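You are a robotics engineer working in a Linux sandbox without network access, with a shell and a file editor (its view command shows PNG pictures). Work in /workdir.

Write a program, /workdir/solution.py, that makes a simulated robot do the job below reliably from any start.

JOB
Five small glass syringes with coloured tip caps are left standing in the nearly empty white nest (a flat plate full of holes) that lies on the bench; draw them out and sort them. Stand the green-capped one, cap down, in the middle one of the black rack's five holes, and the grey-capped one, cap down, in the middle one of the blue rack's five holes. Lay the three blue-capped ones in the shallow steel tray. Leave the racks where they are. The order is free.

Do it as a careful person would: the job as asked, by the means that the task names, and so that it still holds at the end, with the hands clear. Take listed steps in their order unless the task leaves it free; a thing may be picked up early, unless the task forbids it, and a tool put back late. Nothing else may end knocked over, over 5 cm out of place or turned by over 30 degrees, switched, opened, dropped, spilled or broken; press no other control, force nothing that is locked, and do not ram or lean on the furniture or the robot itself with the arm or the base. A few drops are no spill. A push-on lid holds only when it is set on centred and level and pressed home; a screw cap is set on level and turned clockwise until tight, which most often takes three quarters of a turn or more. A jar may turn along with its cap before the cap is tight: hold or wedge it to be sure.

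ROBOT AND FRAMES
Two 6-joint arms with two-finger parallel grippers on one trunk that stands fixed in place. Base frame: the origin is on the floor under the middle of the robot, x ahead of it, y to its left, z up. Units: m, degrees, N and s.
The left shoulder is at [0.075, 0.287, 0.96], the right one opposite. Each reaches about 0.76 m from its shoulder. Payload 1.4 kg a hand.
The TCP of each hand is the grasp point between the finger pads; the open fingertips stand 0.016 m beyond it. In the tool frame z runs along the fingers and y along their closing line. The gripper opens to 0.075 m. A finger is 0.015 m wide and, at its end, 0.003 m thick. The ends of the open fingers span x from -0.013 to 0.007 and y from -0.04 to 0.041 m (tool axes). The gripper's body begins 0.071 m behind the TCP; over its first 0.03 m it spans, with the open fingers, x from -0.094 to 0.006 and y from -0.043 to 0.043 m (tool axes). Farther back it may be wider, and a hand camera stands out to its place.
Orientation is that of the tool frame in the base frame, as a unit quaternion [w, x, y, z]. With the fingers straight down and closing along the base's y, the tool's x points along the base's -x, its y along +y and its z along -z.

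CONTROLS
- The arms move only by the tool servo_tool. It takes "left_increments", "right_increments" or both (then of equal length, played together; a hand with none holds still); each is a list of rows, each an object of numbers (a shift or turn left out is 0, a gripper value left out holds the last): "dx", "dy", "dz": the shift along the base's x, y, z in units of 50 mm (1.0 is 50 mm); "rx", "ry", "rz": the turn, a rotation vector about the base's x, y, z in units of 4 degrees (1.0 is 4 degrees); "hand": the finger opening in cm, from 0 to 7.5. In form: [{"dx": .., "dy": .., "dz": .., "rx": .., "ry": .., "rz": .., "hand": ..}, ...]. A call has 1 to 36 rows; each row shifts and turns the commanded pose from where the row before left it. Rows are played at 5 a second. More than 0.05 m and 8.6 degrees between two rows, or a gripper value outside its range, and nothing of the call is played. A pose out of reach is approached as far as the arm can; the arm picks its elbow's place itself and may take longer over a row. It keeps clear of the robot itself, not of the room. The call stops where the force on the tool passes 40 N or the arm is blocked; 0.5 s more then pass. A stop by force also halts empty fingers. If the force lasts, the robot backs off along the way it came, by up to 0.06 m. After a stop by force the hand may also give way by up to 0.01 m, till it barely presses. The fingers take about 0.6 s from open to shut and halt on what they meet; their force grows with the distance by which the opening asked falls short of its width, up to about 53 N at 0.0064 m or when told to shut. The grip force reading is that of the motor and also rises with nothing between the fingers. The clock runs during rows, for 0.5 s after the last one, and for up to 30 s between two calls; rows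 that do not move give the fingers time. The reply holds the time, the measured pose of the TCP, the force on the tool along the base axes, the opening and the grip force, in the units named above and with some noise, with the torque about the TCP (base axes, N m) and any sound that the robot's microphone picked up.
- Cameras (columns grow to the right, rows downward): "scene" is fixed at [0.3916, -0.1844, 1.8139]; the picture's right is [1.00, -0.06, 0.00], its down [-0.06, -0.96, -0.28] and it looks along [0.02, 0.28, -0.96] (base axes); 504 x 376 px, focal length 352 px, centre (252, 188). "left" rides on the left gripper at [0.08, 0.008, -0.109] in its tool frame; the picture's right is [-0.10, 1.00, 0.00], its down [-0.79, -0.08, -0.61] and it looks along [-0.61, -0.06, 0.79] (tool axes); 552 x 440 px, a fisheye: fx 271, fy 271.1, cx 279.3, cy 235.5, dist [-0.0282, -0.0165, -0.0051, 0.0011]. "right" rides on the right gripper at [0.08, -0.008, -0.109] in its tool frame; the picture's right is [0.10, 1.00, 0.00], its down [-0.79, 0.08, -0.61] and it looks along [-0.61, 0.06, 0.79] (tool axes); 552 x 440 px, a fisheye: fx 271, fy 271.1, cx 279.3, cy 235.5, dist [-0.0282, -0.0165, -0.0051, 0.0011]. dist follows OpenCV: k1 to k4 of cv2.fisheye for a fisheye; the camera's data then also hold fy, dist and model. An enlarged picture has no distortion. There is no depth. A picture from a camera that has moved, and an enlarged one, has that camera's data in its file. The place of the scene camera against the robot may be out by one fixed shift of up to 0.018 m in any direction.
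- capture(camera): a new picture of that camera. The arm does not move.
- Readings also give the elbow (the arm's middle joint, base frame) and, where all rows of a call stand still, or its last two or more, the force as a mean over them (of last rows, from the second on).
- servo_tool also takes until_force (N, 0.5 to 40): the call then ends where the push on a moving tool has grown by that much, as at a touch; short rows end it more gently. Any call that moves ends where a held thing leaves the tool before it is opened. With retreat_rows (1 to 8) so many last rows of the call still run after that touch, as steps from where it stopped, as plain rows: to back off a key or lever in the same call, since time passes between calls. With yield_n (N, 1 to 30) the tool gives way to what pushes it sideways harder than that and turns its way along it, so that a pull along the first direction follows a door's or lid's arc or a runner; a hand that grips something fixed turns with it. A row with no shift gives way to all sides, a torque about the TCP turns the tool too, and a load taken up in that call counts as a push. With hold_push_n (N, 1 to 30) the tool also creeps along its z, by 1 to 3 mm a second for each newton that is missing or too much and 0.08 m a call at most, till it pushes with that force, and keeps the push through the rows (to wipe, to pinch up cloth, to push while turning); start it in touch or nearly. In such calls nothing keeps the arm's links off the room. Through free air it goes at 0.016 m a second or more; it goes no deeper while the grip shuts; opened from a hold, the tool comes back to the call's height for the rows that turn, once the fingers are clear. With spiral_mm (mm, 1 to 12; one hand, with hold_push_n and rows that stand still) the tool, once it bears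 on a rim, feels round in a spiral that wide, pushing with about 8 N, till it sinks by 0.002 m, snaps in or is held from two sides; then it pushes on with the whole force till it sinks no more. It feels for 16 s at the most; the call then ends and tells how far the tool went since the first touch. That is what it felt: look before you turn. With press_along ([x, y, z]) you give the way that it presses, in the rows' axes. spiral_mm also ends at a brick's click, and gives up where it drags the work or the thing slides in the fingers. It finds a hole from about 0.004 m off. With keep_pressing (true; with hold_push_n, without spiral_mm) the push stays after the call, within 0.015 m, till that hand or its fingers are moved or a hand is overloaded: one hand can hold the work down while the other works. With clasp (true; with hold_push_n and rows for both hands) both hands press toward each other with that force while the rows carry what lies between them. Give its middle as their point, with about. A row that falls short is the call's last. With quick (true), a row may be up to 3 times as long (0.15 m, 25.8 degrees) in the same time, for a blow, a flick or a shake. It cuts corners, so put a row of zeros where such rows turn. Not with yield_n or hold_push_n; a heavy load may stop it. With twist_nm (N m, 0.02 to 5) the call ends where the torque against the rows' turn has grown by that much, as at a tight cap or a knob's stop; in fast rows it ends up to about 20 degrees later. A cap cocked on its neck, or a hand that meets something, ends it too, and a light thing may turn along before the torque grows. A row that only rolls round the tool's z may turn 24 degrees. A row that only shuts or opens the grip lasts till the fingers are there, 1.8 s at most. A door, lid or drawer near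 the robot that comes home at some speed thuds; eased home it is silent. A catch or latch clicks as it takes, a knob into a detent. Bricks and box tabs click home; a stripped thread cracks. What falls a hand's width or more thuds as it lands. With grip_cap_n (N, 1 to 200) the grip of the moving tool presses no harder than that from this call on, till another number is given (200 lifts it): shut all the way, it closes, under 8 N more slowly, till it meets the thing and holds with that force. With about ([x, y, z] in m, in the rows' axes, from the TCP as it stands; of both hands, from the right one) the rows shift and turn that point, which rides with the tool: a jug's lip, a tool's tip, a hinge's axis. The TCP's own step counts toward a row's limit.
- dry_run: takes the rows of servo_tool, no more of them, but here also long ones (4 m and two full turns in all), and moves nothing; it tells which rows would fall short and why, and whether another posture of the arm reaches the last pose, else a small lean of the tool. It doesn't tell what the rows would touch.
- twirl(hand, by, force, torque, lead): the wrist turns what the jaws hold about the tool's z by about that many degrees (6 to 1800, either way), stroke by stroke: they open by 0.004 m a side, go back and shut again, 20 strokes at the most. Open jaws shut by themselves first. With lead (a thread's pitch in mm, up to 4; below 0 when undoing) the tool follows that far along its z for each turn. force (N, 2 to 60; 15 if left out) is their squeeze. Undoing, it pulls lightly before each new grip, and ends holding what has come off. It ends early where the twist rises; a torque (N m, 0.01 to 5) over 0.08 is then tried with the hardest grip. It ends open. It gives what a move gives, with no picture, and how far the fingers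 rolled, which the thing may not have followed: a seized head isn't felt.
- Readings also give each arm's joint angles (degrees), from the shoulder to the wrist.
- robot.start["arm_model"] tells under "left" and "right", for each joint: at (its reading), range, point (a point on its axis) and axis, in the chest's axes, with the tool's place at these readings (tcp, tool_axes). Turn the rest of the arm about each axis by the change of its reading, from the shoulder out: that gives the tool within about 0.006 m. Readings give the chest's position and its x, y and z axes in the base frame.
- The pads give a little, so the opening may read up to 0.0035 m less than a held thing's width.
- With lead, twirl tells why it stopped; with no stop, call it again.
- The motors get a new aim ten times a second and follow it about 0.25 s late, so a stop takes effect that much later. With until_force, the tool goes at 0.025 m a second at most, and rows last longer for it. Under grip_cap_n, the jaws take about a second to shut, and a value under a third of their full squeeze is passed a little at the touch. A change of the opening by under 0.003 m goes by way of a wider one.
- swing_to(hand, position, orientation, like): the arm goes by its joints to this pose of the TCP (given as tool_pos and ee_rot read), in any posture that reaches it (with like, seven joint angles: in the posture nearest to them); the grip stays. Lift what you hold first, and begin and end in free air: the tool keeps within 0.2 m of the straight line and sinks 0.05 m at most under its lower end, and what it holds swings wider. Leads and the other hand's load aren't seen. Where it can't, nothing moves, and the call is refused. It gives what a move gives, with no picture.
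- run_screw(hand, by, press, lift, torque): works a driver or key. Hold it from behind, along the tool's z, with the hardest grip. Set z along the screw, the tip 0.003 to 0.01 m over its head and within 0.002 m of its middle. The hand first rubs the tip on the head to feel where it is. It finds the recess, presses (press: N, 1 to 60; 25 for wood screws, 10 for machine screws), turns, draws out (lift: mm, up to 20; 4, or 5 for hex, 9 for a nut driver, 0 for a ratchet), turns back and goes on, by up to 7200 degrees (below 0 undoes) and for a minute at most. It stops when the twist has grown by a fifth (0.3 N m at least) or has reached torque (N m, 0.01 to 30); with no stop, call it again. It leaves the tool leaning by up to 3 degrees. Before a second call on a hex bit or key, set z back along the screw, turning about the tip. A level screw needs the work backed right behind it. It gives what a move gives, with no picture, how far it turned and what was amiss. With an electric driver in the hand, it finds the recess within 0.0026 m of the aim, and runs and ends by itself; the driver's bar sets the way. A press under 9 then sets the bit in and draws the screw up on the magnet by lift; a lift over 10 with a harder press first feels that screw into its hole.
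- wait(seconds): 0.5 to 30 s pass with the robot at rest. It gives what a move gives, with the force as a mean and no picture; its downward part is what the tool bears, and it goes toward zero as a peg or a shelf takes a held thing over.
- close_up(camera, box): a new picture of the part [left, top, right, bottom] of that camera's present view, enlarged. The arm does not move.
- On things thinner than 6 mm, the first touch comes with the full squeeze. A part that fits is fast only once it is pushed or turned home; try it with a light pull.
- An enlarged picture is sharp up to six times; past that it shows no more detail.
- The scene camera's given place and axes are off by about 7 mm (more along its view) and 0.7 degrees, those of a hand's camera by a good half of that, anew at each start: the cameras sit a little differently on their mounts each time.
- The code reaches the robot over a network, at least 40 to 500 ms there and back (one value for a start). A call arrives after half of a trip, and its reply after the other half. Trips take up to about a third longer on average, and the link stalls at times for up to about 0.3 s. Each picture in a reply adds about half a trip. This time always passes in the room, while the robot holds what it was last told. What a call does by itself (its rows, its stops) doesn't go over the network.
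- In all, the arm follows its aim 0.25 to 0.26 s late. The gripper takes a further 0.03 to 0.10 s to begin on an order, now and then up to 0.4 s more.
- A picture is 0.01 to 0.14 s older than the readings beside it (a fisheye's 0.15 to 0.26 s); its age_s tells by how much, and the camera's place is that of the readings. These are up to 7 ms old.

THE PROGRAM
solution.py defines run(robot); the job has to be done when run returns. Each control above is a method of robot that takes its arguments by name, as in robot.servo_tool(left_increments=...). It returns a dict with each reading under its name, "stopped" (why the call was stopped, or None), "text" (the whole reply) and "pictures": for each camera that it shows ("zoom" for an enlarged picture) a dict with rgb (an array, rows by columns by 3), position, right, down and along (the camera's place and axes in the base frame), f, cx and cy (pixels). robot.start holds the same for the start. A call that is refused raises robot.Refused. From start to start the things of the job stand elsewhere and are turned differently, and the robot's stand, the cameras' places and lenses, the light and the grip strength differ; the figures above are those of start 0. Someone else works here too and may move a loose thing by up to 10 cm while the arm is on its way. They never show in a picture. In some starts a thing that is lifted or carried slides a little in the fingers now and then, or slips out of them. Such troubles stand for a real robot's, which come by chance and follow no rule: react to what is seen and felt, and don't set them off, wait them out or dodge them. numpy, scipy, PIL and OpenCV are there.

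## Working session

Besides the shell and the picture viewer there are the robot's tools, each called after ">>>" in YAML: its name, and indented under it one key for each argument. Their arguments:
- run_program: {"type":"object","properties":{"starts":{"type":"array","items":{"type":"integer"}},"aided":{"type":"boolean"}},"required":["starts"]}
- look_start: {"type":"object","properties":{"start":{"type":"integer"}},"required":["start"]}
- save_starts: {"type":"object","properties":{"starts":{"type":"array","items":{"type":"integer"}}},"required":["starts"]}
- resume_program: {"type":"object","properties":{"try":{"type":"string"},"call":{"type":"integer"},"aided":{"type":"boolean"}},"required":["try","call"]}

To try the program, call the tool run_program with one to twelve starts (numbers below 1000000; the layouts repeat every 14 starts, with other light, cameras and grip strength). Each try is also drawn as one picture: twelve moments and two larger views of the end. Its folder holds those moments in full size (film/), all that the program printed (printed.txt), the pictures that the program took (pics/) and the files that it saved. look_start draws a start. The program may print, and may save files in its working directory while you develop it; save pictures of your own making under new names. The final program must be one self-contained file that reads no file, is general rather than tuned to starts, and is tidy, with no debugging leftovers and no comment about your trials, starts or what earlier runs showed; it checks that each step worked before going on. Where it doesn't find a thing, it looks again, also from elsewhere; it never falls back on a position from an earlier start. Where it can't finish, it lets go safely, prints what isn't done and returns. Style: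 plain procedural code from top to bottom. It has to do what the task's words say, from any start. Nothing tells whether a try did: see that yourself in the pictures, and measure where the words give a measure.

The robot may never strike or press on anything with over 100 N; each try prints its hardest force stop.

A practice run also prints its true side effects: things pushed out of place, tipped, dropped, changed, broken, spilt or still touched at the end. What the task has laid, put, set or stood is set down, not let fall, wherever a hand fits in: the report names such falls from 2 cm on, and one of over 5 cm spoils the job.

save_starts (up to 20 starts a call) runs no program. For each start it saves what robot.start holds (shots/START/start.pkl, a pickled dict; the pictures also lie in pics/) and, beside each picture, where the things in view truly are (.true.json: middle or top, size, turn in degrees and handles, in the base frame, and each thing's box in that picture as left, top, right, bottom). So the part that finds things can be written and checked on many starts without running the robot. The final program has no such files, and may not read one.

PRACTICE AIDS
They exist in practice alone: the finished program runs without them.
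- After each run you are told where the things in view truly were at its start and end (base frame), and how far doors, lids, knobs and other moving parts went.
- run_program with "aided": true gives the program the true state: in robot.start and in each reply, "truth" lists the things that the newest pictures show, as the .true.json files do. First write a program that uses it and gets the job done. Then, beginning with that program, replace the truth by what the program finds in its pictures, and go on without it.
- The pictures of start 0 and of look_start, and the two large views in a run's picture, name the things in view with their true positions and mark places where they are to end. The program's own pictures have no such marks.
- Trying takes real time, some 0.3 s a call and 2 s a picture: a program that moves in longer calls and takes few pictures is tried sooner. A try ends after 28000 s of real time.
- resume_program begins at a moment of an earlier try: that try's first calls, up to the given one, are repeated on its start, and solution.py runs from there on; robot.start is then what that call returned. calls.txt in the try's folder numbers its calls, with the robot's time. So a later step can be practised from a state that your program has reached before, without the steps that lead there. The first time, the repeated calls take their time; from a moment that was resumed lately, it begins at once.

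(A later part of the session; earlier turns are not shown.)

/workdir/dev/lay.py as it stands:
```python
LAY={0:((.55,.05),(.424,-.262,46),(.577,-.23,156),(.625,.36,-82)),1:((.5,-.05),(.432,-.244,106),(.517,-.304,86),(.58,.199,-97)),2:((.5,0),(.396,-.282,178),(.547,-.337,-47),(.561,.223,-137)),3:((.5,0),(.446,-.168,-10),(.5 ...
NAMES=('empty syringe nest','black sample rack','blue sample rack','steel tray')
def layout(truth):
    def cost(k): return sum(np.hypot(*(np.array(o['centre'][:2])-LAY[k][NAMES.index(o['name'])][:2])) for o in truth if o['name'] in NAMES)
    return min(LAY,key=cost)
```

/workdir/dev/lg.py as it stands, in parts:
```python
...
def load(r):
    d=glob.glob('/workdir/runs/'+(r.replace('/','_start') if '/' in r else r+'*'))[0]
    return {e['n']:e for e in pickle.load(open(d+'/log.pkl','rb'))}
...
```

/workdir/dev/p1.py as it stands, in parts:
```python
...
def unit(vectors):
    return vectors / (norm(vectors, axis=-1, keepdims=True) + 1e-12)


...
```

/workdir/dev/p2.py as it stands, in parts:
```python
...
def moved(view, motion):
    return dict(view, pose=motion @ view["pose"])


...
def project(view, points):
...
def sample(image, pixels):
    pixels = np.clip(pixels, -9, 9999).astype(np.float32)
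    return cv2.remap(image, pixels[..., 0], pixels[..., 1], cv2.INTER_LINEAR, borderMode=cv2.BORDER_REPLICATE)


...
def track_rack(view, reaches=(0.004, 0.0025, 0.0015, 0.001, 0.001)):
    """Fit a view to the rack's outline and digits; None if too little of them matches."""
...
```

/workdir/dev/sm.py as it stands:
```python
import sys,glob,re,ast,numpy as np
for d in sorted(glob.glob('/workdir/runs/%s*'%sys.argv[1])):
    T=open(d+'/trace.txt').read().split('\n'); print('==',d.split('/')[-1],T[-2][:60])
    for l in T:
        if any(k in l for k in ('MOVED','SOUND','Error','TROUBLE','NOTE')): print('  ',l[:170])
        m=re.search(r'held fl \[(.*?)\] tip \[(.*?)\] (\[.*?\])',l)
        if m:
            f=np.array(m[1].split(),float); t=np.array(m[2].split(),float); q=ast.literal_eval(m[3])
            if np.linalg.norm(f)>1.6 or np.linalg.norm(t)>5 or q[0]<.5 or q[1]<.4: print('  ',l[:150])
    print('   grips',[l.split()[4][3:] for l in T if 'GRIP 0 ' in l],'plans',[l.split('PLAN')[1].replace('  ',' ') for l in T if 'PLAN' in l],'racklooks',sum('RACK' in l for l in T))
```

>>> run_program:
  starts: [1017,2026,3035,4044,5053,6048,70001,80012,123457,654321]
  aided: true

```text
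start 1017: the program ran to its end; ended at 230 s after 157 calls; force stops 0; side effects: none; picture: runs/016_start1017/film.png
truly, at the start (base frame, m): green capped syringe middle [0.425, -0.128, 0.832], turned -90.0 degrees; black sample rack hole 3 top [0.425, -0.385, 0.805], turned 156.0 degrees; grey capped syringe middle [0.475, -0.111, 0.832], turned -90.0 degrees; blue sample rack hole 3 top [0.5, -0.24, 0.805], turned 121.0 degrees; blue capped syringe middle [0.425, -0.024, 0.832], turned -90.0 degrees; steel tray middle [0.495, 0.185, 0.809], turned 151.0 degrees; blue capped syringe middle [0.455, -0.007, 0.832], turned -90.0 degrees; blue capped syringe middle [0.485, -0.024, 0.832], turned -90.0 degrees; blue sample rack middle [0.5, -0.24, 0.817], turned 121.0 degrees; black sample rack middle [0.425, -0.385, 0.817], turned 156.0 degrees; empty syringe nest middle [0.45, -0.05, 0.808], turned -90.0 degrees; green pot lid middle [0.625, -0.38, 0.879], turned -90.0 degrees; quality sample pot middle [0.625, -0.38, 0.841], turned -90.0 degrees; green start button middle [0.58, 0.568, 0.86], slid to -0.0 (shut 0.0, open 0.004); batch record pad middle [0.36, 0.65, 0.804], turned -87.0 degrees; pre-inked stamp middle [0.485, 0.62, 0.833], turned -84.0 degrees
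truly, at the end (base frame, m): green capped syringe middle [0.424, -0.385, 0.837], turned -127.0 degrees; black sample rack hole 3 top [0.425, -0.385, 0.805], turned 156.0 degrees; grey capped syringe middle [0.499, -0.239, 0.837], turned -106.0 degrees; blue sample rack hole 3 top [0.5, -0.24, 0.805], turned 121.0 degrees; blue capped syringe middle [0.492, 0.176, 0.81], turned 51.0 degrees; steel tray middle [0.495, 0.183, 0.809], turned 151.0 degrees; blue capped syringe middle [0.496, 0.156, 0.81], turned -111.0 degrees; blue capped syringe middle [0.503, 0.193, 0.81], turned -104.0 degrees; black sample rack middle [0.425, -0.385, 0.817], turned 156.0 degrees; blue sample rack middle [0.5, -0.24, 0.817], turned 121.0 degrees; nest stops switch middle [0.362, -0.835, 0.888], turned to -45.0 degrees (shut -45.0, open 45.0); green pot lid middle [0.625, -0.38, 0.879], turned -90.0 degrees; quality sample pot middle [0.625, -0.38, 0.841], turned -90.0 degrees; red pot lid middle [0.65, -0.5, 0.879], turned -90.0 degrees
truly, parts that move: green start button slides from 0 (shut) to 4 (open) mm: -0 at the start, -0 to -0 on the way, -0 at the end; row lifter switch turns from -45 (shut) to 45 (open) degrees: 45 at the start, 45 to 45 on the way, 45 at the end; red emergency stop button slides from 0 (shut) to 7 (open) mm: 0 at the start, 0 to 0 on the way, 0 at the end; check scale tare button slides from 0 (shut) to 2 (open) mm: -0 at the start, -0 to -0 on the way, -0 at the end; nest stops switch turns from -45 (shut) to 45 (open) degrees: -45 at the start, -45 to -45 on the way, -45 at the end; leak tester lid turns from 0 (shut) to 105 (open) degrees: -0 at the start, -0 to -0 on the way, -0 at the end

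start 2026: the program ran to its end; ended at 313 s after 202 calls; force stops 0; side effects: none; picture: runs/016_start2026/film.png
truly, at the start (base frame, m): green capped syringe middle [0.575, -0.078, 0.832], turned -90.0 degrees; black sample rack hole 3 top [0.472, -0.291, 0.805], turned 144.0 degrees; grey capped syringe middle [0.625, -0.061, 0.832], turned -90.0 degrees; blue sample rack hole 3 top [0.658, -0.231, 0.805], turned -106.0 degrees; blue capped syringe middle [0.575, 0.026, 0.832], turned -90.0 degrees; steel tray middle [0.518, 0.271, 0.809], turned 82.0 degrees; blue capped syringe middle [0.605, 0.043, 0.832], turned -90.0 degrees; blue capped syringe middle [0.635, 0.026, 0.832], turned -90.0 degrees; black sample rack middle [0.472, -0.291, 0.817], turned 144.0 degrees; empty syringe nest middle [0.6, 0.0, 0.808], turned -90.0 degrees; blue sample rack middle [0.658, -0.231, 0.817], turned -106.0 degrees
truly, at the end (base frame, m): green capped syringe middle [0.47, -0.291, 0.837], turned -106.0 degrees; black sample rack hole 3 top [0.472, -0.291, 0.805], turned 144.0 degrees; grey capped syringe middle [0.656, -0.232, 0.837], turned -106.0 degrees; blue sample rack hole 3 top [0.658, -0.231, 0.805], turned -106.0 degrees; blue capped syringe middle [0.502, 0.233, 0.81], turned -99.0 degrees; steel tray middle [0.518, 0.271, 0.809], turned 82.0 degrees; blue capped syringe middle [0.518, 0.311, 0.81], turned -89.0 degrees; blue capped syringe middle [0.511, 0.272, 0.81], turned -96.0 degrees; black sample rack middle [0.472, -0.291, 0.817], turned 144.0 degrees; row lifter switch middle [0.512, -0.695, 0.888], turned to 45.0 degrees (shut -45.0, open 45.0); batch record pad middle [0.51, 0.7, 0.804], turned -87.0 degrees
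truly, parts that move: row lifter switch turns from -45 (shut) to 45 (open) degrees: 45 at the start, 45 to 45 on the way, 45 at the end; nest stops switch turns from -45 (shut) to 45 (open) degrees: -45 at the start, -45 to -45 on the way, -45 at the end; green start button slides from 0 (shut) to 4 (open) mm: -0 at the start, -0 to -0 on the way, -0 at the end; left cupboard door turns from 0 (shut) to 100 (open) degrees: 0 at the start, 0 to 0 on the way, 0 at the end

start 3035: the program ran to its end; ended at 274 s after 183 calls; force stops 0; side effects: none; picture: runs/016_start3035/film.png
truly, at the start (base frame, m): green capped syringe middle [0.525, -0.028, 0.832], turned -90.0 degrees; black sample rack hole 3 top [0.431, -0.186, 0.805], turned -86.0 degrees; grey capped syringe middle [0.575, -0.011, 0.832], turned -90.0 degrees; blue sample rack hole 3 top [0.631, -0.143, 0.805], turned -22.0 degrees; blue capped syringe middle [0.525, 0.076, 0.832], turned -90.0 degrees; steel tray middle [0.512, 0.26, 0.809], turned -89.0 degrees; blue capped syringe middle [0.555, 0.093, 0.832], turned -90.0 degrees; blue capped syringe middle [0.585, 0.076, 0.832], turned -90.0 degrees; black sample rack middle [0.431, -0.186, 0.817], turned -86.0 degrees; empty syringe nest middle [0.55, 0.05, 0.808], turned -90.0 degrees; blue sample rack middle [0.631, -0.143, 0.817], turned -22.0 degrees
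truly, at the end (base frame, m): green capped syringe middle [0.431, -0.186, 0.837], turned -117.0 degrees; black sample rack hole 3 top [0.431, -0.186, 0.805], turned -86.0 degrees; grey capped syringe middle [0.63, -0.144, 0.837], turned -105.0 degrees; blue sample rack hole 3 top [0.631, -0.143, 0.805], turned -22.0 degrees; blue capped syringe middle [0.504, 0.304, 0.81], turned -87.0 degrees; steel tray middle [0.512, 0.26, 0.809], turned -89.0 degrees; blue capped syringe middle [0.506, 0.229, 0.81], turned -99.0 degrees; blue capped syringe middle [0.506, 0.264, 0.81], turned -93.0 degrees; row lifter switch middle [0.462, -0.645, 0.888], turned to 45.0 degrees (shut -45.0, open 45.0); nest stops switch middle [0.462, -0.735, 0.888], turned to -45.0 degrees (shut -45.0, open 45.0); black sample rack middle [0.431, -0.186, 0.817], turned -86.0 degrees; red emergency stop button middle [0.557, -0.645, 0.907], slid to 0.0 (shut 0.0, open 0.007); batch record pad middle [0.46, 0.75, 0.804], turned -87.0 degrees; blue reset button middle [0.555, -0.735, 0.885], slid to -0.0 (shut 0.0, open 0.004)
truly, parts that move: row lifter switch turns from -45 (shut) to 45 (open) degrees: 45 at the start, 45 to 45 on the way, 45 at the end; nest stops switch turns from -45 (shut) to 45 (open) degrees: -45 at the start, -45 to -45 on the way, -45 at the end; red emergency stop button slides from 0 (shut) to 7 (open) mm: 0 at the start, 0 to 0 on the way, 0 at the end; blue reset button slides from 0 (shut) to 4 (open) mm: -0 at the start, -0 to -0 on the way, -0 at the end; right cupboard door turns from 0 (shut) to 100 (open) degrees: 0 at the start, 0 to 0 on the way, 0 at the end; front conveyor belt slides from -1 (shut) to 1 (open) mm: 0 at the start, 0 to 0 on the way,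 0 at the end; green start button slides from 0 (shut) to 4 (open) mm: -0 at the start, -0 to -0 on the way, -0 at the end

start 4044: the program ran to its end; ended at 273 s after 177 calls; force stops 0; side effects: none; picture: runs/016_start4044/film.png
truly, at the start (base frame, m): green capped syringe middle [0.475, -0.128, 0.832], turned -90.0 degrees; black sample rack hole 3 top [0.411, -0.403, 0.805], turned 47.0 degrees; grey capped syringe middle [0.525, -0.111, 0.832], turned -90.0 degrees; blue sample rack hole 3 top [0.564, -0.252, 0.805], turned -135.0 degrees; blue capped syringe middle [0.475, -0.024, 0.832], turned -90.0 degrees; steel tray middle [0.536, 0.268, 0.809], turned -103.0 degrees; blue capped syringe middle [0.505, -0.007, 0.832], turned -90.0 degrees; blue capped syringe middle [0.535, -0.024, 0.832], turned -90.0 degrees; black sample rack middle [0.411, -0.403, 0.817], turned 47.0 degrees; blue sample rack middle [0.564, -0.252, 0.817], turned -135.0 degrees; empty syringe nest middle [0.5, -0.05, 0.808], turned -90.0 degrees; green pot lid middle [0.675, -0.38, 0.879], turned -90.0 degrees; quality sample pot middle [0.675, -0.38, 0.841], turned -90.0 degrees
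truly, at the end (base frame, m): green capped syringe middle [0.411, -0.402, 0.837], turned -129.0 degrees; black sample rack hole 3 top [0.411, -0.403, 0.805], turned 47.0 degrees; grey capped syringe middle [0.563, -0.252, 0.837], turned -104.0 degrees; blue sample rack hole 3 top [0.564, -0.252, 0.805], turned -135.0 degrees; blue capped syringe middle [0.528, 0.269, 0.81], turned -92.0 degrees; steel tray middle [0.536, 0.268, 0.809], turned -103.0 degrees; blue capped syringe middle [0.535, 0.299, 0.81], turned -88.0 degrees; blue capped syringe middle [0.518, 0.225, 0.81], turned -97.0 degrees; black sample rack middle [0.411, -0.403, 0.817], turned 47.0 degrees; pre-inked stamp middle [0.535, 0.62, 0.833], turned -84.0 degrees; blue sample rack middle [0.564, -0.252, 0.817], turned -135.0 degrees
truly, parts that move: green start button slides from 0 (shut) to 4 (open) mm: -0 at the start, -0 to -0 on the way, -0 at the end; row lifter switch turns from -45 (shut) to 45 (open) degrees: 45 at the start, 45 to 45 on the way, 45 at the end; red emergency stop button slides from 0 (shut) to 7 (open) mm: 0 at the start, 0 to 0 on the way, 0 at the end; nest stops switch turns from -45 (shut) to 45 (open) degrees: -45 at the start, -45 to -45 on the way, -45 at the end; leak tester lid turns from 0 (shut) to 105 (open) degrees: -0 at the start, -0 to -0 on the way, -0 at the end; front conveyor belt slides from -1 (shut) to 1 (open) mm: 0 at the start, 0 to 0 on the way, 0 at the end

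start 5053: the program ran to its end; ended at 296 s after 171 calls; force stops 0; side effects: none; picture: runs/016_start5053/film.png
truly, at the start (base frame, m): green capped syringe middle [0.475, -0.078, 0.832], turned -90.0 degrees; black sample rack hole 3 top [0.418, -0.34, 0.805], turned -174.0 degrees; grey capped syringe middle [0.525, -0.061, 0.832], turned -90.0 degrees; blue sample rack hole 3 top [0.45, -0.182, 0.805], turned -19.0 degrees; blue capped syringe middle [0.475, 0.026, 0.832], turned -90.0 degrees; steel tray middle [0.471, 0.282, 0.809], turned 41.0 degrees; blue capped syringe middle [0.505, 0.043, 0.832], turned -90.0 degrees; blue capped syringe middle [0.535, 0.026, 0.832], turned -90.0 degrees; blue sample rack middle [0.45, -0.182, 0.817], turned -19.0 degrees; black sample rack middle [0.418, -0.34, 0.817], turned -174.0 degrees; empty syringe nest middle [0.5, 0.0, 0.808], turned -90.0 degrees; green pot lid middle [0.675, -0.33, 0.879], turned -90.0 degrees
truly, at the end (base frame, m): green capped syringe middle [0.417, -0.34, 0.837], turned -125.0 degrees; black sample rack hole 3 top [0.418, -0.34, 0.805], turned -174.0 degrees; grey capped syringe middle [0.45, -0.183, 0.837], turned -100.0 degrees; blue sample rack hole 3 top [0.45, -0.182, 0.805], turned -19.0 degrees; blue capped syringe middle [0.456, 0.276, 0.81], turned -102.0 degrees; steel tray middle [0.471, 0.282, 0.809], turned 41.0 degrees; blue capped syringe middle [0.477, 0.303, 0.81], turned -91.0 degrees; blue capped syringe middle [0.477, 0.29, 0.81], turned -88.0 degrees; black sample rack middle [0.418, -0.34, 0.817], turned -174.0 degrees; batch record pad middle [0.41, 0.7, 0.804], turned -87.0 degrees; red emergency stop button middle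 [0.507, -0.695, 0.907], slid to 0.0 (shut 0.0, open 0.007); blue sample rack middle [0.45, -0.182, 0.817], turned -19.0 degrees; pre-inked stamp middle [0.535, 0.67, 0.833], turned -84.0 degrees
truly, parts that move: row lifter switch turns from -45 (shut) to 45 (open) degrees: 45 at the start, 45 to 45 on the way, 45 at the end; red emergency stop button slides from 0 (shut) to 7 (open) mm: 0 at the start, 0 to 0 on the way, 0 at the end; nest stops switch turns from -45 (shut) to 45 (open) degrees: -45 at the start, -45 to -45 on the way, -45 at the end; blue reset button slides from 0 (shut) to 4 (open) mm: -0 at the start, -0 to -0 on the way, -0 at the end; green start button slides from 0 (shut) to 4 (open) mm: -0 at the start, -0 to -0 on the way, -0 at the end

start 6048: the program ran to its end; ended at 285 s after 173 calls; force stops 0; side effects: none; picture: runs/016_start6048/film.png
truly, at the start (base frame, m): green capped syringe middle [0.525, -0.028, 0.832], turned -90.0 degrees; black sample rack hole 3 top [0.424, -0.262, 0.805], turned 46.0 degrees; grey capped syringe middle [0.575, -0.011, 0.832], turned -90.0 degrees; blue sample rack hole 3 top [0.577, -0.23, 0.805], turned 156.0 degrees; blue capped syringe middle [0.525, 0.076, 0.832], turned -90.0 degrees; steel tray middle [0.625, 0.36, 0.809], turned -82.0 degrees; blue capped syringe middle [0.555, 0.093, 0.832], turned -90.0 degrees; blue capped syringe middle [0.585, 0.076, 0.832], turned -90.0 degrees; black sample rack middle [0.424, -0.262, 0.817], turned 46.0 degrees; empty syringe nest middle [0.55, 0.05, 0.808], turned -90.0 degrees; blue sample rack middle [0.577, -0.23, 0.817], turned 156.0 degrees
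truly, at the end (base frame, m): green capped syringe middle [0.424, -0.262, 0.837], turned -115.0 degrees; black sample rack hole 3 top [0.424, -0.262, 0.805], turned 46.0 degrees; grey capped syringe middle [0.577, -0.23, 0.837], turned -112.0 degrees; blue sample rack hole 3 top [0.577, -0.23, 0.805], turned 157.0 degrees; blue capped syringe middle [0.61, 0.405, 0.81], turned -71.0 degrees; steel tray middle [0.625, 0.36, 0.809], turned -82.0 degrees; blue capped syringe middle [0.629, 0.333, 0.81], turned -89.0 degrees; blue capped syringe middle [0.623, 0.366, 0.81], turned -83.0 degrees; row lifter switch middle [0.462, -0.645, 0.888], turned to 45.0 degrees (shut -45.0, open 45.0); black sample rack middle [0.424, -0.262, 0.817], turned 46.0 degrees; nest stops switch middle [0.462, -0.735, 0.888], turned to -45.0 degrees (shut -45.0, open 45.0)
truly, parts that move: row lifter switch turns from -45 (shut) to 45 (open) degrees: 45 at the start, 45 to 45 on the way, 45 at the end; nest stops switch turns from -45 (shut) to 45 (open) degrees: -45 at the start, -45 to -45 on the way, -45 at the end; red emergency stop button slides from 0 (shut) to 7 (open) mm: 0 at the start, 0 to 0 on the way, 0 at the end; blue reset button slides from 0 (shut) to 4 (open) mm: -0 at the start, -0 to -0 on the way, -0 at the end; green start button slides from 0 (shut) to 4 (open) mm: -0 at the start, -0 to -0 on the way, -0 at the end; leak tester lid turns from 0 (shut) to 105 (open) degrees: -0 at the start, -0 to -0 on the way, -0 at the end

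start 70001: the program ran to its end; ended at 253 s after 155 calls; force stops 0; side effects: none; picture: runs/016_start70001/film.png
truly, at the start (base frame, m): green capped syringe middle [0.475, -0.128, 0.832], turned -90.0 degrees; black sample rack hole 3 top [0.432, -0.244, 0.805], turned 106.0 degrees; grey capped syringe middle [0.525, -0.111, 0.832], turned -90.0 degrees; blue sample rack hole 3 top [0.517, -0.304, 0.805], turned 86.0 degrees; blue capped syringe middle [0.475, -0.024, 0.832], turned -90.0 degrees; steel tray middle [0.58, 0.199, 0.809], turned -97.0 degrees; blue capped syringe middle [0.505, -0.007, 0.832], turned -90.0 degrees; blue capped syringe middle [0.535, -0.024, 0.832], turned -90.0 degrees; black sample rack middle [0.432, -0.244, 0.817], turned 106.0 degrees; empty syringe nest middle [0.5, -0.05, 0.808], turned -90.0 degrees; blue sample rack middle [0.517, -0.304, 0.817], turned 86.0 degrees
truly, at the end (base frame, m): green capped syringe middle [0.432, -0.244, 0.837], turned -105.0 degrees; black sample rack hole 3 top [0.432, -0.244, 0.805], turned 106.0 degrees; grey capped syringe middle [0.517, -0.304, 0.837], turned -113.0 degrees; blue sample rack hole 3 top [0.517, -0.304, 0.805], turned 86.0 degrees; blue capped syringe middle [0.577, 0.2, 0.81], turned -97.0 degrees; steel tray middle [0.58, 0.199, 0.809], turned -97.0 degrees; blue capped syringe middle [0.571, 0.161, 0.81], turned -105.0 degrees; blue capped syringe middle [0.586, 0.236, 0.81], turned -96.0 degrees; batch record pad middle [0.41, 0.65, 0.804], turned -87.0 degrees; black sample rack middle [0.432, -0.244, 0.817], turned 106.0 degrees; blue sample rack middle [0.517, -0.304, 0.817], turned 86.0 degrees; pre-inked stamp middle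 [0.535, 0.62, 0.833], turned -84.0 degrees; green start button middle [0.63, 0.568, 0.86], slid to -0.0 (shut 0.0, open 0.004)
truly, parts that move: green start button slides from 0 (shut) to 4 (open) mm: -0 at the start, -0 to -0 on the way, -0 at the end; row lifter switch turns from -45 (shut) to 45 (open) degrees: 45 at the start, 45 to 45 on the way, 45 at the end; red emergency stop button slides from 0 (shut) to 7 (open) mm: 0 at the start, 0 to 0 on the way, 0 at the end

start 80012: the program ran to its end; ended at 314 s after 175 calls; force stops 0; side effects: none; picture: runs/016_start80012/film.png
truly, at the start (base frame, m): green capped syringe middle [0.475, -0.078, 0.832], turned -90.0 degrees; black sample rack hole 3 top [0.396, -0.282, 0.805], turned 178.0 degrees; grey capped syringe middle [0.525, -0.061, 0.832], turned -90.0 degrees; blue sample rack hole 3 top [0.547, -0.337, 0.805], turned -47.0 degrees; blue capped syringe middle [0.475, 0.026, 0.832], turned -90.0 degrees; steel tray middle [0.561, 0.223, 0.809], turned -137.0 degrees; blue capped syringe middle [0.505, 0.043, 0.832], turned -90.0 degrees; blue capped syringe middle [0.535, 0.026, 0.832], turned -90.0 degrees; black sample rack middle [0.396, -0.282, 0.817], turned 178.0 degrees; empty syringe nest middle [0.5, 0.0, 0.808], turned -90.0 degrees; blue sample rack middle [0.547, -0.337, 0.817], turned -47.0 degrees; green pot lid middle [0.675, -0.33, 0.879], turned -90.0 degrees
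truly, at the end (base frame, m): green capped syringe middle [0.396, -0.282, 0.837], turned -116.0 degrees; black sample rack hole 3 top [0.396, -0.282, 0.805], turned 178.0 degrees; grey capped syringe middle [0.546, -0.337, 0.837], turned -123.0 degrees; blue sample rack hole 3 top [0.547, -0.337, 0.805], turned -47.0 degrees; blue capped syringe middle [0.548, 0.225, 0.81], turned -101.0 degrees; steel tray middle [0.561, 0.223, 0.809], turned -137.0 degrees; blue capped syringe middle [0.566, 0.245, 0.81], turned -80.0 degrees; blue capped syringe middle [0.521, 0.19, 0.81], turned -102.0 degrees; black sample rack middle [0.396, -0.282, 0.817], turned 178.0 degrees; batch record pad middle [0.41, 0.7, 0.804], turned -87.0 degrees; blue sample rack middle [0.547, -0.337, 0.817], turned -47.0 degrees; pre-inked stamp middle [0.535, 0.67, 0.833], turned -84.0 degrees
truly, parts that move: row lifter switch turns from -45 (shut) to 45 (open) degrees: 45 at the start, 45 to 45 on the way, 45 at the end; red emergency stop button slides from 0 (shut) to 7 (open) mm: 0 at the start, 0 to 0 on the way, 0 at the end; nest stops switch turns from -45 (shut) to 45 (open) degrees: -45 at the start, -45 to -45 on the way, -45 at the end; blue reset button slides from 0 (shut) to 4 (open) mm: -0 at the start, -0 to -0 on the way, -0 at the end

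start 123457: the program ran to its end; ended at 246 s after 165 calls; force stops 0; side effects: none; picture: runs/016_start123457/film.png
truly, at the start (base frame, m): green capped syringe middle [0.475, -0.128, 0.832], turned -90.0 degrees; black sample rack hole 3 top [0.398, -0.25, 0.805], turned -139.0 degrees; grey capped syringe middle [0.525, -0.111, 0.832], turned -90.0 degrees; blue sample rack hole 3 top [0.581, -0.329, 0.805], turned -77.0 degrees; blue capped syringe middle [0.475, -0.024, 0.832], turned -90.0 degrees; steel tray middle [0.42, 0.234, 0.809], turned -45.0 degrees; blue capped syringe middle [0.505, -0.007, 0.832], turned -90.0 degrees; blue capped syringe middle [0.535, -0.024, 0.832], turned -90.0 degrees; black sample rack middle [0.398, -0.25, 0.817], turned -139.0 degrees; empty syringe nest middle [0.5, -0.05, 0.808], turned -90.0 degrees; blue sample rack middle [0.581, -0.329, 0.817], turned -77.0 degrees; green pot lid middle [0.675, -0.38, 0.879], turned -90.0 degrees; quality sample pot middle [0.675, -0.38, 0.841], turned -90.0 degrees
truly, at the end (base frame, m): green capped syringe middle [0.398, -0.251, 0.837], turned -104.0 degrees; black sample rack hole 3 top [0.398, -0.25, 0.805], turned -139.0 degrees; grey capped syringe middle [0.581, -0.328, 0.837], turned -116.0 degrees; blue sample rack hole 3 top [0.581, -0.329, 0.805], turned -77.0 degrees; blue capped syringe middle [0.406, 0.235, 0.81], turned -96.0 degrees; steel tray middle [0.42, 0.234, 0.809], turned -45.0 degrees; blue capped syringe middle [0.415, 0.207, 0.81], turned 50.0 degrees; blue capped syringe middle [0.437, 0.215, 0.81], turned -97.0 degrees; batch record pad middle [0.41, 0.65, 0.804], turned -87.0 degrees; black sample rack middle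 [0.398, -0.25, 0.817], turned -139.0 degrees; row lifter switch middle [0.412, -0.745, 0.888], turned to 45.0 degrees (shut -45.0, open 45.0); pre-inked stamp middle [0.535, 0.62, 0.833], turned -84.0 degrees; red emergency stop button middle [0.507, -0.745, 0.907], slid to 0.0 (shut 0.0, open 0.007); blue sample rack middle [0.581, -0.329, 0.817], turned -77.0 degrees; green start button middle [0.63, 0.568, 0.86], slid to -0.0 (shut 0.0, open 0.004)
truly, parts that move: check scale tare button slides from 0 (shut) to 2 (open) mm: -0 at the start, -0 to -0 on the way, -0 at the end; row lifter switch turns from -45 (shut) to 45 (open) degrees: 45 at the start, 45 to 45 on the way, 45 at the end; red emergency stop button slides from 0 (shut) to 7 (open) mm: 0 at the start, 0 to 0 on the way, 0 at the end; green start button slides from 0 (shut) to 4 (open) mm: -0 at the start, -0 to -0 on the way, -0 at the end; nest stops switch turns from -45 (shut) to 45 (open) degrees: -45 at the start, -45 to -45 on the way, -45 at the end; left cupboard door turns from 0 (shut) to 100 (open) degrees: 0 at the start, 0 to 0 on the way, 0 at the end

start 654321: the program ran to its end; ended at 283 s after 160 calls; force stops 0; side effects: none; picture: runs/016_start654321/film.png
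truly, at the start (base frame, m): green capped syringe middle [0.475, -0.078, 0.832], turned -90.0 degrees; black sample rack hole 3 top [0.446, -0.168, 0.805], turned -10.0 degrees; grey capped syringe middle [0.525, -0.061, 0.832], turned -90.0 degrees; blue sample rack hole 3 top [0.549, -0.344, 0.805], turned -21.0 degrees; blue capped syringe middle [0.475, 0.026, 0.832], turned -90.0 degrees; steel tray middle [0.464, 0.293, 0.809], turned 125.0 degrees; blue capped syringe middle [0.505, 0.043, 0.832], turned -90.0 degrees; blue capped syringe middle [0.535, 0.026, 0.832], turned -90.0 degrees; black sample rack middle [0.446, -0.168, 0.817], turned -10.0 degrees; empty syringe nest middle [0.5, 0.0, 0.808], turned -90.0 degrees; blue sample rack middle [0.549, -0.344, 0.817], turned -21.0 degrees; green pot lid middle [0.675, -0.33, 0.879], turned -90.0 degrees
truly, at the end (base frame, m): green capped syringe middle [0.446, -0.168, 0.837], turned -99.0 degrees; black sample rack hole 3 top [0.446, -0.168, 0.805], turned -10.0 degrees; grey capped syringe middle [0.548, -0.344, 0.837], turned -122.0 degrees; blue sample rack hole 3 top [0.549, -0.344, 0.805], turned -21.0 degrees; blue capped syringe middle [0.449, 0.295, 0.81], turned -88.0 degrees; steel tray middle [0.464, 0.293, 0.809], turned 125.0 degrees; blue capped syringe middle [0.468, 0.271, 0.81], turned -93.0 degrees; blue capped syringe middle [0.427, 0.33, 0.81], turned -84.0 degrees; row lifter switch middle [0.412, -0.695, 0.888], turned to 45.0 degrees (shut -45.0, open 45.0); batch record pad middle [0.41, 0.7, 0.804], turned -87.0 degrees; red emergency stop button middle [0.507, -0.695, 0.907], slid to 0.0 (shut 0.0, open 0.007); blue sample rack middle [0.549, -0.344, 0.817], turned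 -21.0 degrees; black sample rack middle [0.446, -0.168, 0.817], turned -10.0 degrees; pre-inked stamp middle [0.535, 0.67, 0.833], turned -84.0 degrees
truly, parts that move: row lifter switch turns from -45 (shut) to 45 (open) degrees: 45 at the start, 45 to 45 on the way, 45 at the end; red emergency stop button slides from 0 (shut) to 7 (open) mm: 0 at the start, 0 to 0 on the way, 0 at the end; nest stops switch turns from -45 (shut) to 45 (open) degrees: -45 at the start, -45 to -45 on the way, -45 at the end; blue reset button slides from 0 (shut) to 4 (open) mm: -0 at the start, -0 to -0 on the way, -0 at the end; green start button slides from 0 (shut) to 4 (open) mm: -0 at the start, -0 to -0 on the way, -0 at the end; left cupboard door turns from 0 (shut) to 100 (open) degrees: 0 at the start, 0 to 0 on the way, 0 at the end; leak tester lid turns from 0 (shut) to 105 (open) degrees: -0 at the start, -0 to -0 on the way, -0 at the end
```

```bash
cd /workdir; cp solution.py dev/ok016.py; sed -i "s/ or q\[0\]<.5 or q\[1\]<.4/ or q[0]<.55 or .19<q[1]<.4/; s/,'plans',\[[^]]*\]\.replace[^]]*\]//" dev/sm.py; python dev/sm.py 016 | cut -c1-150 | grep -v grips
```

```text
== 016_start1017 157 230s   move l goal [ 222.8  463.1 1000.1] err [ 0.6 -0.6
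   33 52s   held fl [-0. -0. -0.] tip [ 0.3 -0.3 -0.2] [0.72, 0.34] [([0.424, -0.385, 0.862], 1, 0.829)] ('RACK', [0.3, 0.5, 28.6])
== 016_start123457 165 246s   move l goal [ 223.1  463.  1000. ] err [-1.  -0.8
   164 242s NOTE caps [[401.6, 222.5], [381.1, 242.9]]
== 016_start2026 202 312s   move l goal [ 223.1  463.  1000. ] err [-0.7 -1.5
   130 188s   held fl [0. 0. 0.] tip [-0.8  0.9  0.8] [0.42, 0.57] [([0.636, 0.026, 0.917], 3, 0.884)]
   134 196s   held fl [0. 0. 0.] tip [-0.6  0.9  0.6] [0.43, 0.71] [([0.475, 0.274, 0.92], 1, 0.888)]
== 016_start3035 183 274s   move l goal [ 222.9  462.7 1000.1] err [-1.   0.5
   37 62s   held fl [-0.3  0.2 -0.5] tip [ 0.1 -0.2 -0.9] [0.46, 0.75] [([0.428, -0.187, 0.87], 2, 0.838)] ('RACK', [0.1, -2.9, 38.5])
   39 64s   held fl [-0.3  0.2 -0.5] tip [ 0.1 -0.2 -0.9] [0.46, 0.75] [([0.43, -0.187, 0.869], 2, 0.837)] ('RACK', [0.2, -1.3, 37.5])
   41 65s   held fl [-0.3  0.2 -0.5] tip [ 0.1 -0.1 -0.9] [0.49, 0.74] [([0.432, -0.186, 0.871], 2, 0.838)] ('RACK', [-0.4, 1.4, 39.1])
   45 69s   held fl [-0.3  0.2 -0.5] tip [ 0.1 -0.2 -0.9] [0.54, 0.74] [([0.431, -0.187, 0.872], 3, 0.839)] ('RACK', [0.6, 0.1, 40.3])
   47 71s   held fl [-0.3  0.2 -0.5] tip [-1.7 -0.1  0.3] [0.41, 0.63] [([0.43, -0.187, 0.858], 2, 0.825)] ('RACK', [0.2, 0.9, 26.4])
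   49 73s   held fl [-0.3  0.2 -0.5] tip [-1.7 -0.1  0.3] [0.36, 0.18] [([0.429, -0.186, 0.844], 2, 0.812)] ('RACK', [-0.5, 0.6, 13.0])
   51 75s   held fl [-0.3  0.2 -0.5] tip [-1.7 -0.1  0.3] [0.36, 0.18] [([0.429, -0.186, 0.838], 2, 0.806)] ('RACK', [-0.6, 0.9, 6.8])
== 016_start4044 177 273s   move l goal [ 223.1  463.  1000. ] err [-0.7  0.8
   138 205s   held fl [0.  0.  0.1] tip [-0.2 -0.2  0.2] [0.52, 0.73] [([0.503, 0.301, 0.921], 0, 0.889)]
   165 247s   held fl [0. 0. 0.] tip [-0.8  1.4  0.6] [0.46, 0.74] [([0.533, -0.025, 0.914], 1, 0.881)]
   169 253s   held fl [0. 0. 0.] tip [-0.7  1.4  0.6] [0.47, 0.72] [([0.486, 0.232, 0.925], 1, 0.892)]
== 016_start5053 171 296s   move l goal [ 222.9  463.  1000.1] err [ 0.9 -0.4
   33 64s   held fl [-0.  0. -0.] tip [ 0.3 -0.5 -0.2] [0.76, 0.37] [([0.416, -0.34, 0.86], 1, 0.828)] ('RACK', [1.4, -0.2, 27.8])
   159 268s   held fl [0. 0. 0.] tip [-0.9  1.4  0.8] [0.36, 0.72] [([0.533, 0.026, 0.916], 2, 0.884)]
   170 292s NOTE caps [[453.1, 300.9], [432.1, 282.6]]
== 016_start6048 173 285s   move l goal [223.  463.1 999.9] err [-0.6  1.4  3
   105 169s   held fl [ 0.1 -0.   0.1] tip [-0.9 -1.8  0.8] [0.51, 0.65] [([0.584, 0.36, 0.918], 2, 0.886)]
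== 016_start654321 160 283s   move l goal [ 223.   463.  1000.1] err [ 0.1 -1. 
   69 119s   held fl [-0.   0.2 -0.1] tip [-0.9 -0.8  0.4] [0.67, 0.36] [([0.55, -0.344, 0.861], 2, 0.829)] ('RACK', [0.0, 0.5, 28.7])
   98 169s   held fl [0.  0.2 0. ] tip [-0.1  0.2  0.1] [0.28, 0.76] [([0.416, 0.298, 0.924], 1, 0.892)]
   148 256s   held fl [0. 0. 0.] tip [-1.9  0.8  1.5] [0.35, 0.74] [([0.535, 0.027, 0.913], 2, 0.881)]
== 016_start70001 155 253s   move l goal [223.  463.  999.8] err [ 1.  -0.2  3
== 016_start80012 175 314s   move l goal [ 223.  463. 1000.] err [1.9 2.2 5. ]
   31 65s   held fl [ 0. -0.  0.] tip [ 0.3 -0.  -0.2] [0.76, 0.38] [([0.396, -0.283, 0.871], 0, 0.839)] ('RACK', [-0.3, 0.4, 38.6])
   33 68s   held fl [ 0. -0.  0.] tip [ 0.3 -0.1 -0.1] [0.83, 0.36] [([0.396, -0.283, 0.861], 0, 0.829)] ('RACK', [-0.3, 0.5, 28.5])
   72 128s   held fl [0. 0. 0.] tip [-1.   0.   0.6] [0.53, 0.58] [([0.546, -0.337, 0.883], 2, 0.851)] ('RACK', [-0.7, -0.8, 50.2])
   109 190s   held fl [ 0.1 -0.   0.1] tip [-0.8  3.4  0.7] [0.52, 0.67] [([0.512, 0.231, 0.925], 2, 0.892)]
   136 237s   held fl [ 0.1 -0.   0.1] tip [-0.7  0.5  0.7] [0.52, 0.61] [([0.533, 0.25, 0.922], 1, 0.889)]
```

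```bash
cd /workdir; cat > dev/t28.py <<'E'
__name__='x'
exec(open('/workdir/dev/lg.py').read())
ims=[];S=[]
for d in sorted(glob.glob('runs/016_*')):
    k=d.split('start')[1]; L=load('016/'+k); ns=sorted(L); i=0
    for a,b in zip(ns,ns[1:]):
        if L[a]['arm']['held'] and not L[b]['arm']['held'] and L[b]['hand']=='right':
            name=('black rack','blue rack')[i]; i+=1
            v=track_rack(moved(L[b]['view'],inv(L[b]['places'][name]))); S.append((k,name,v))
            side=unit(np.cross(v['pose'][:3,3],(0,0,1)))
            r,c=np.mgrid[.085:-.002:-.0003,-.016:.016:.0003]
            ims.append(sample(v['rgb'],project(v,r[...,None]*(0,0,1)+c[...,None]*side)))
pickle.dump(S,open('dev/seat.pkl','wb'))
M=np.vstack([np.hstack(ims[0::2]),np.hstack(ims[1::2])])
T=np.hstack([cv2.resize(load(r)[n]['view']['rgb'][::-1,::-1][140:,100:460],(M.shape[1]//3,300)) for r,n in (('016/123457',164),('016/5053',170),('016/1017',156))])
cv2.imwrite('pics/a.png',np.vstack([M[:,:T.shape[1]],T])[...,::-1])
E
python dev/t28.py
```

```text
(no output)
```

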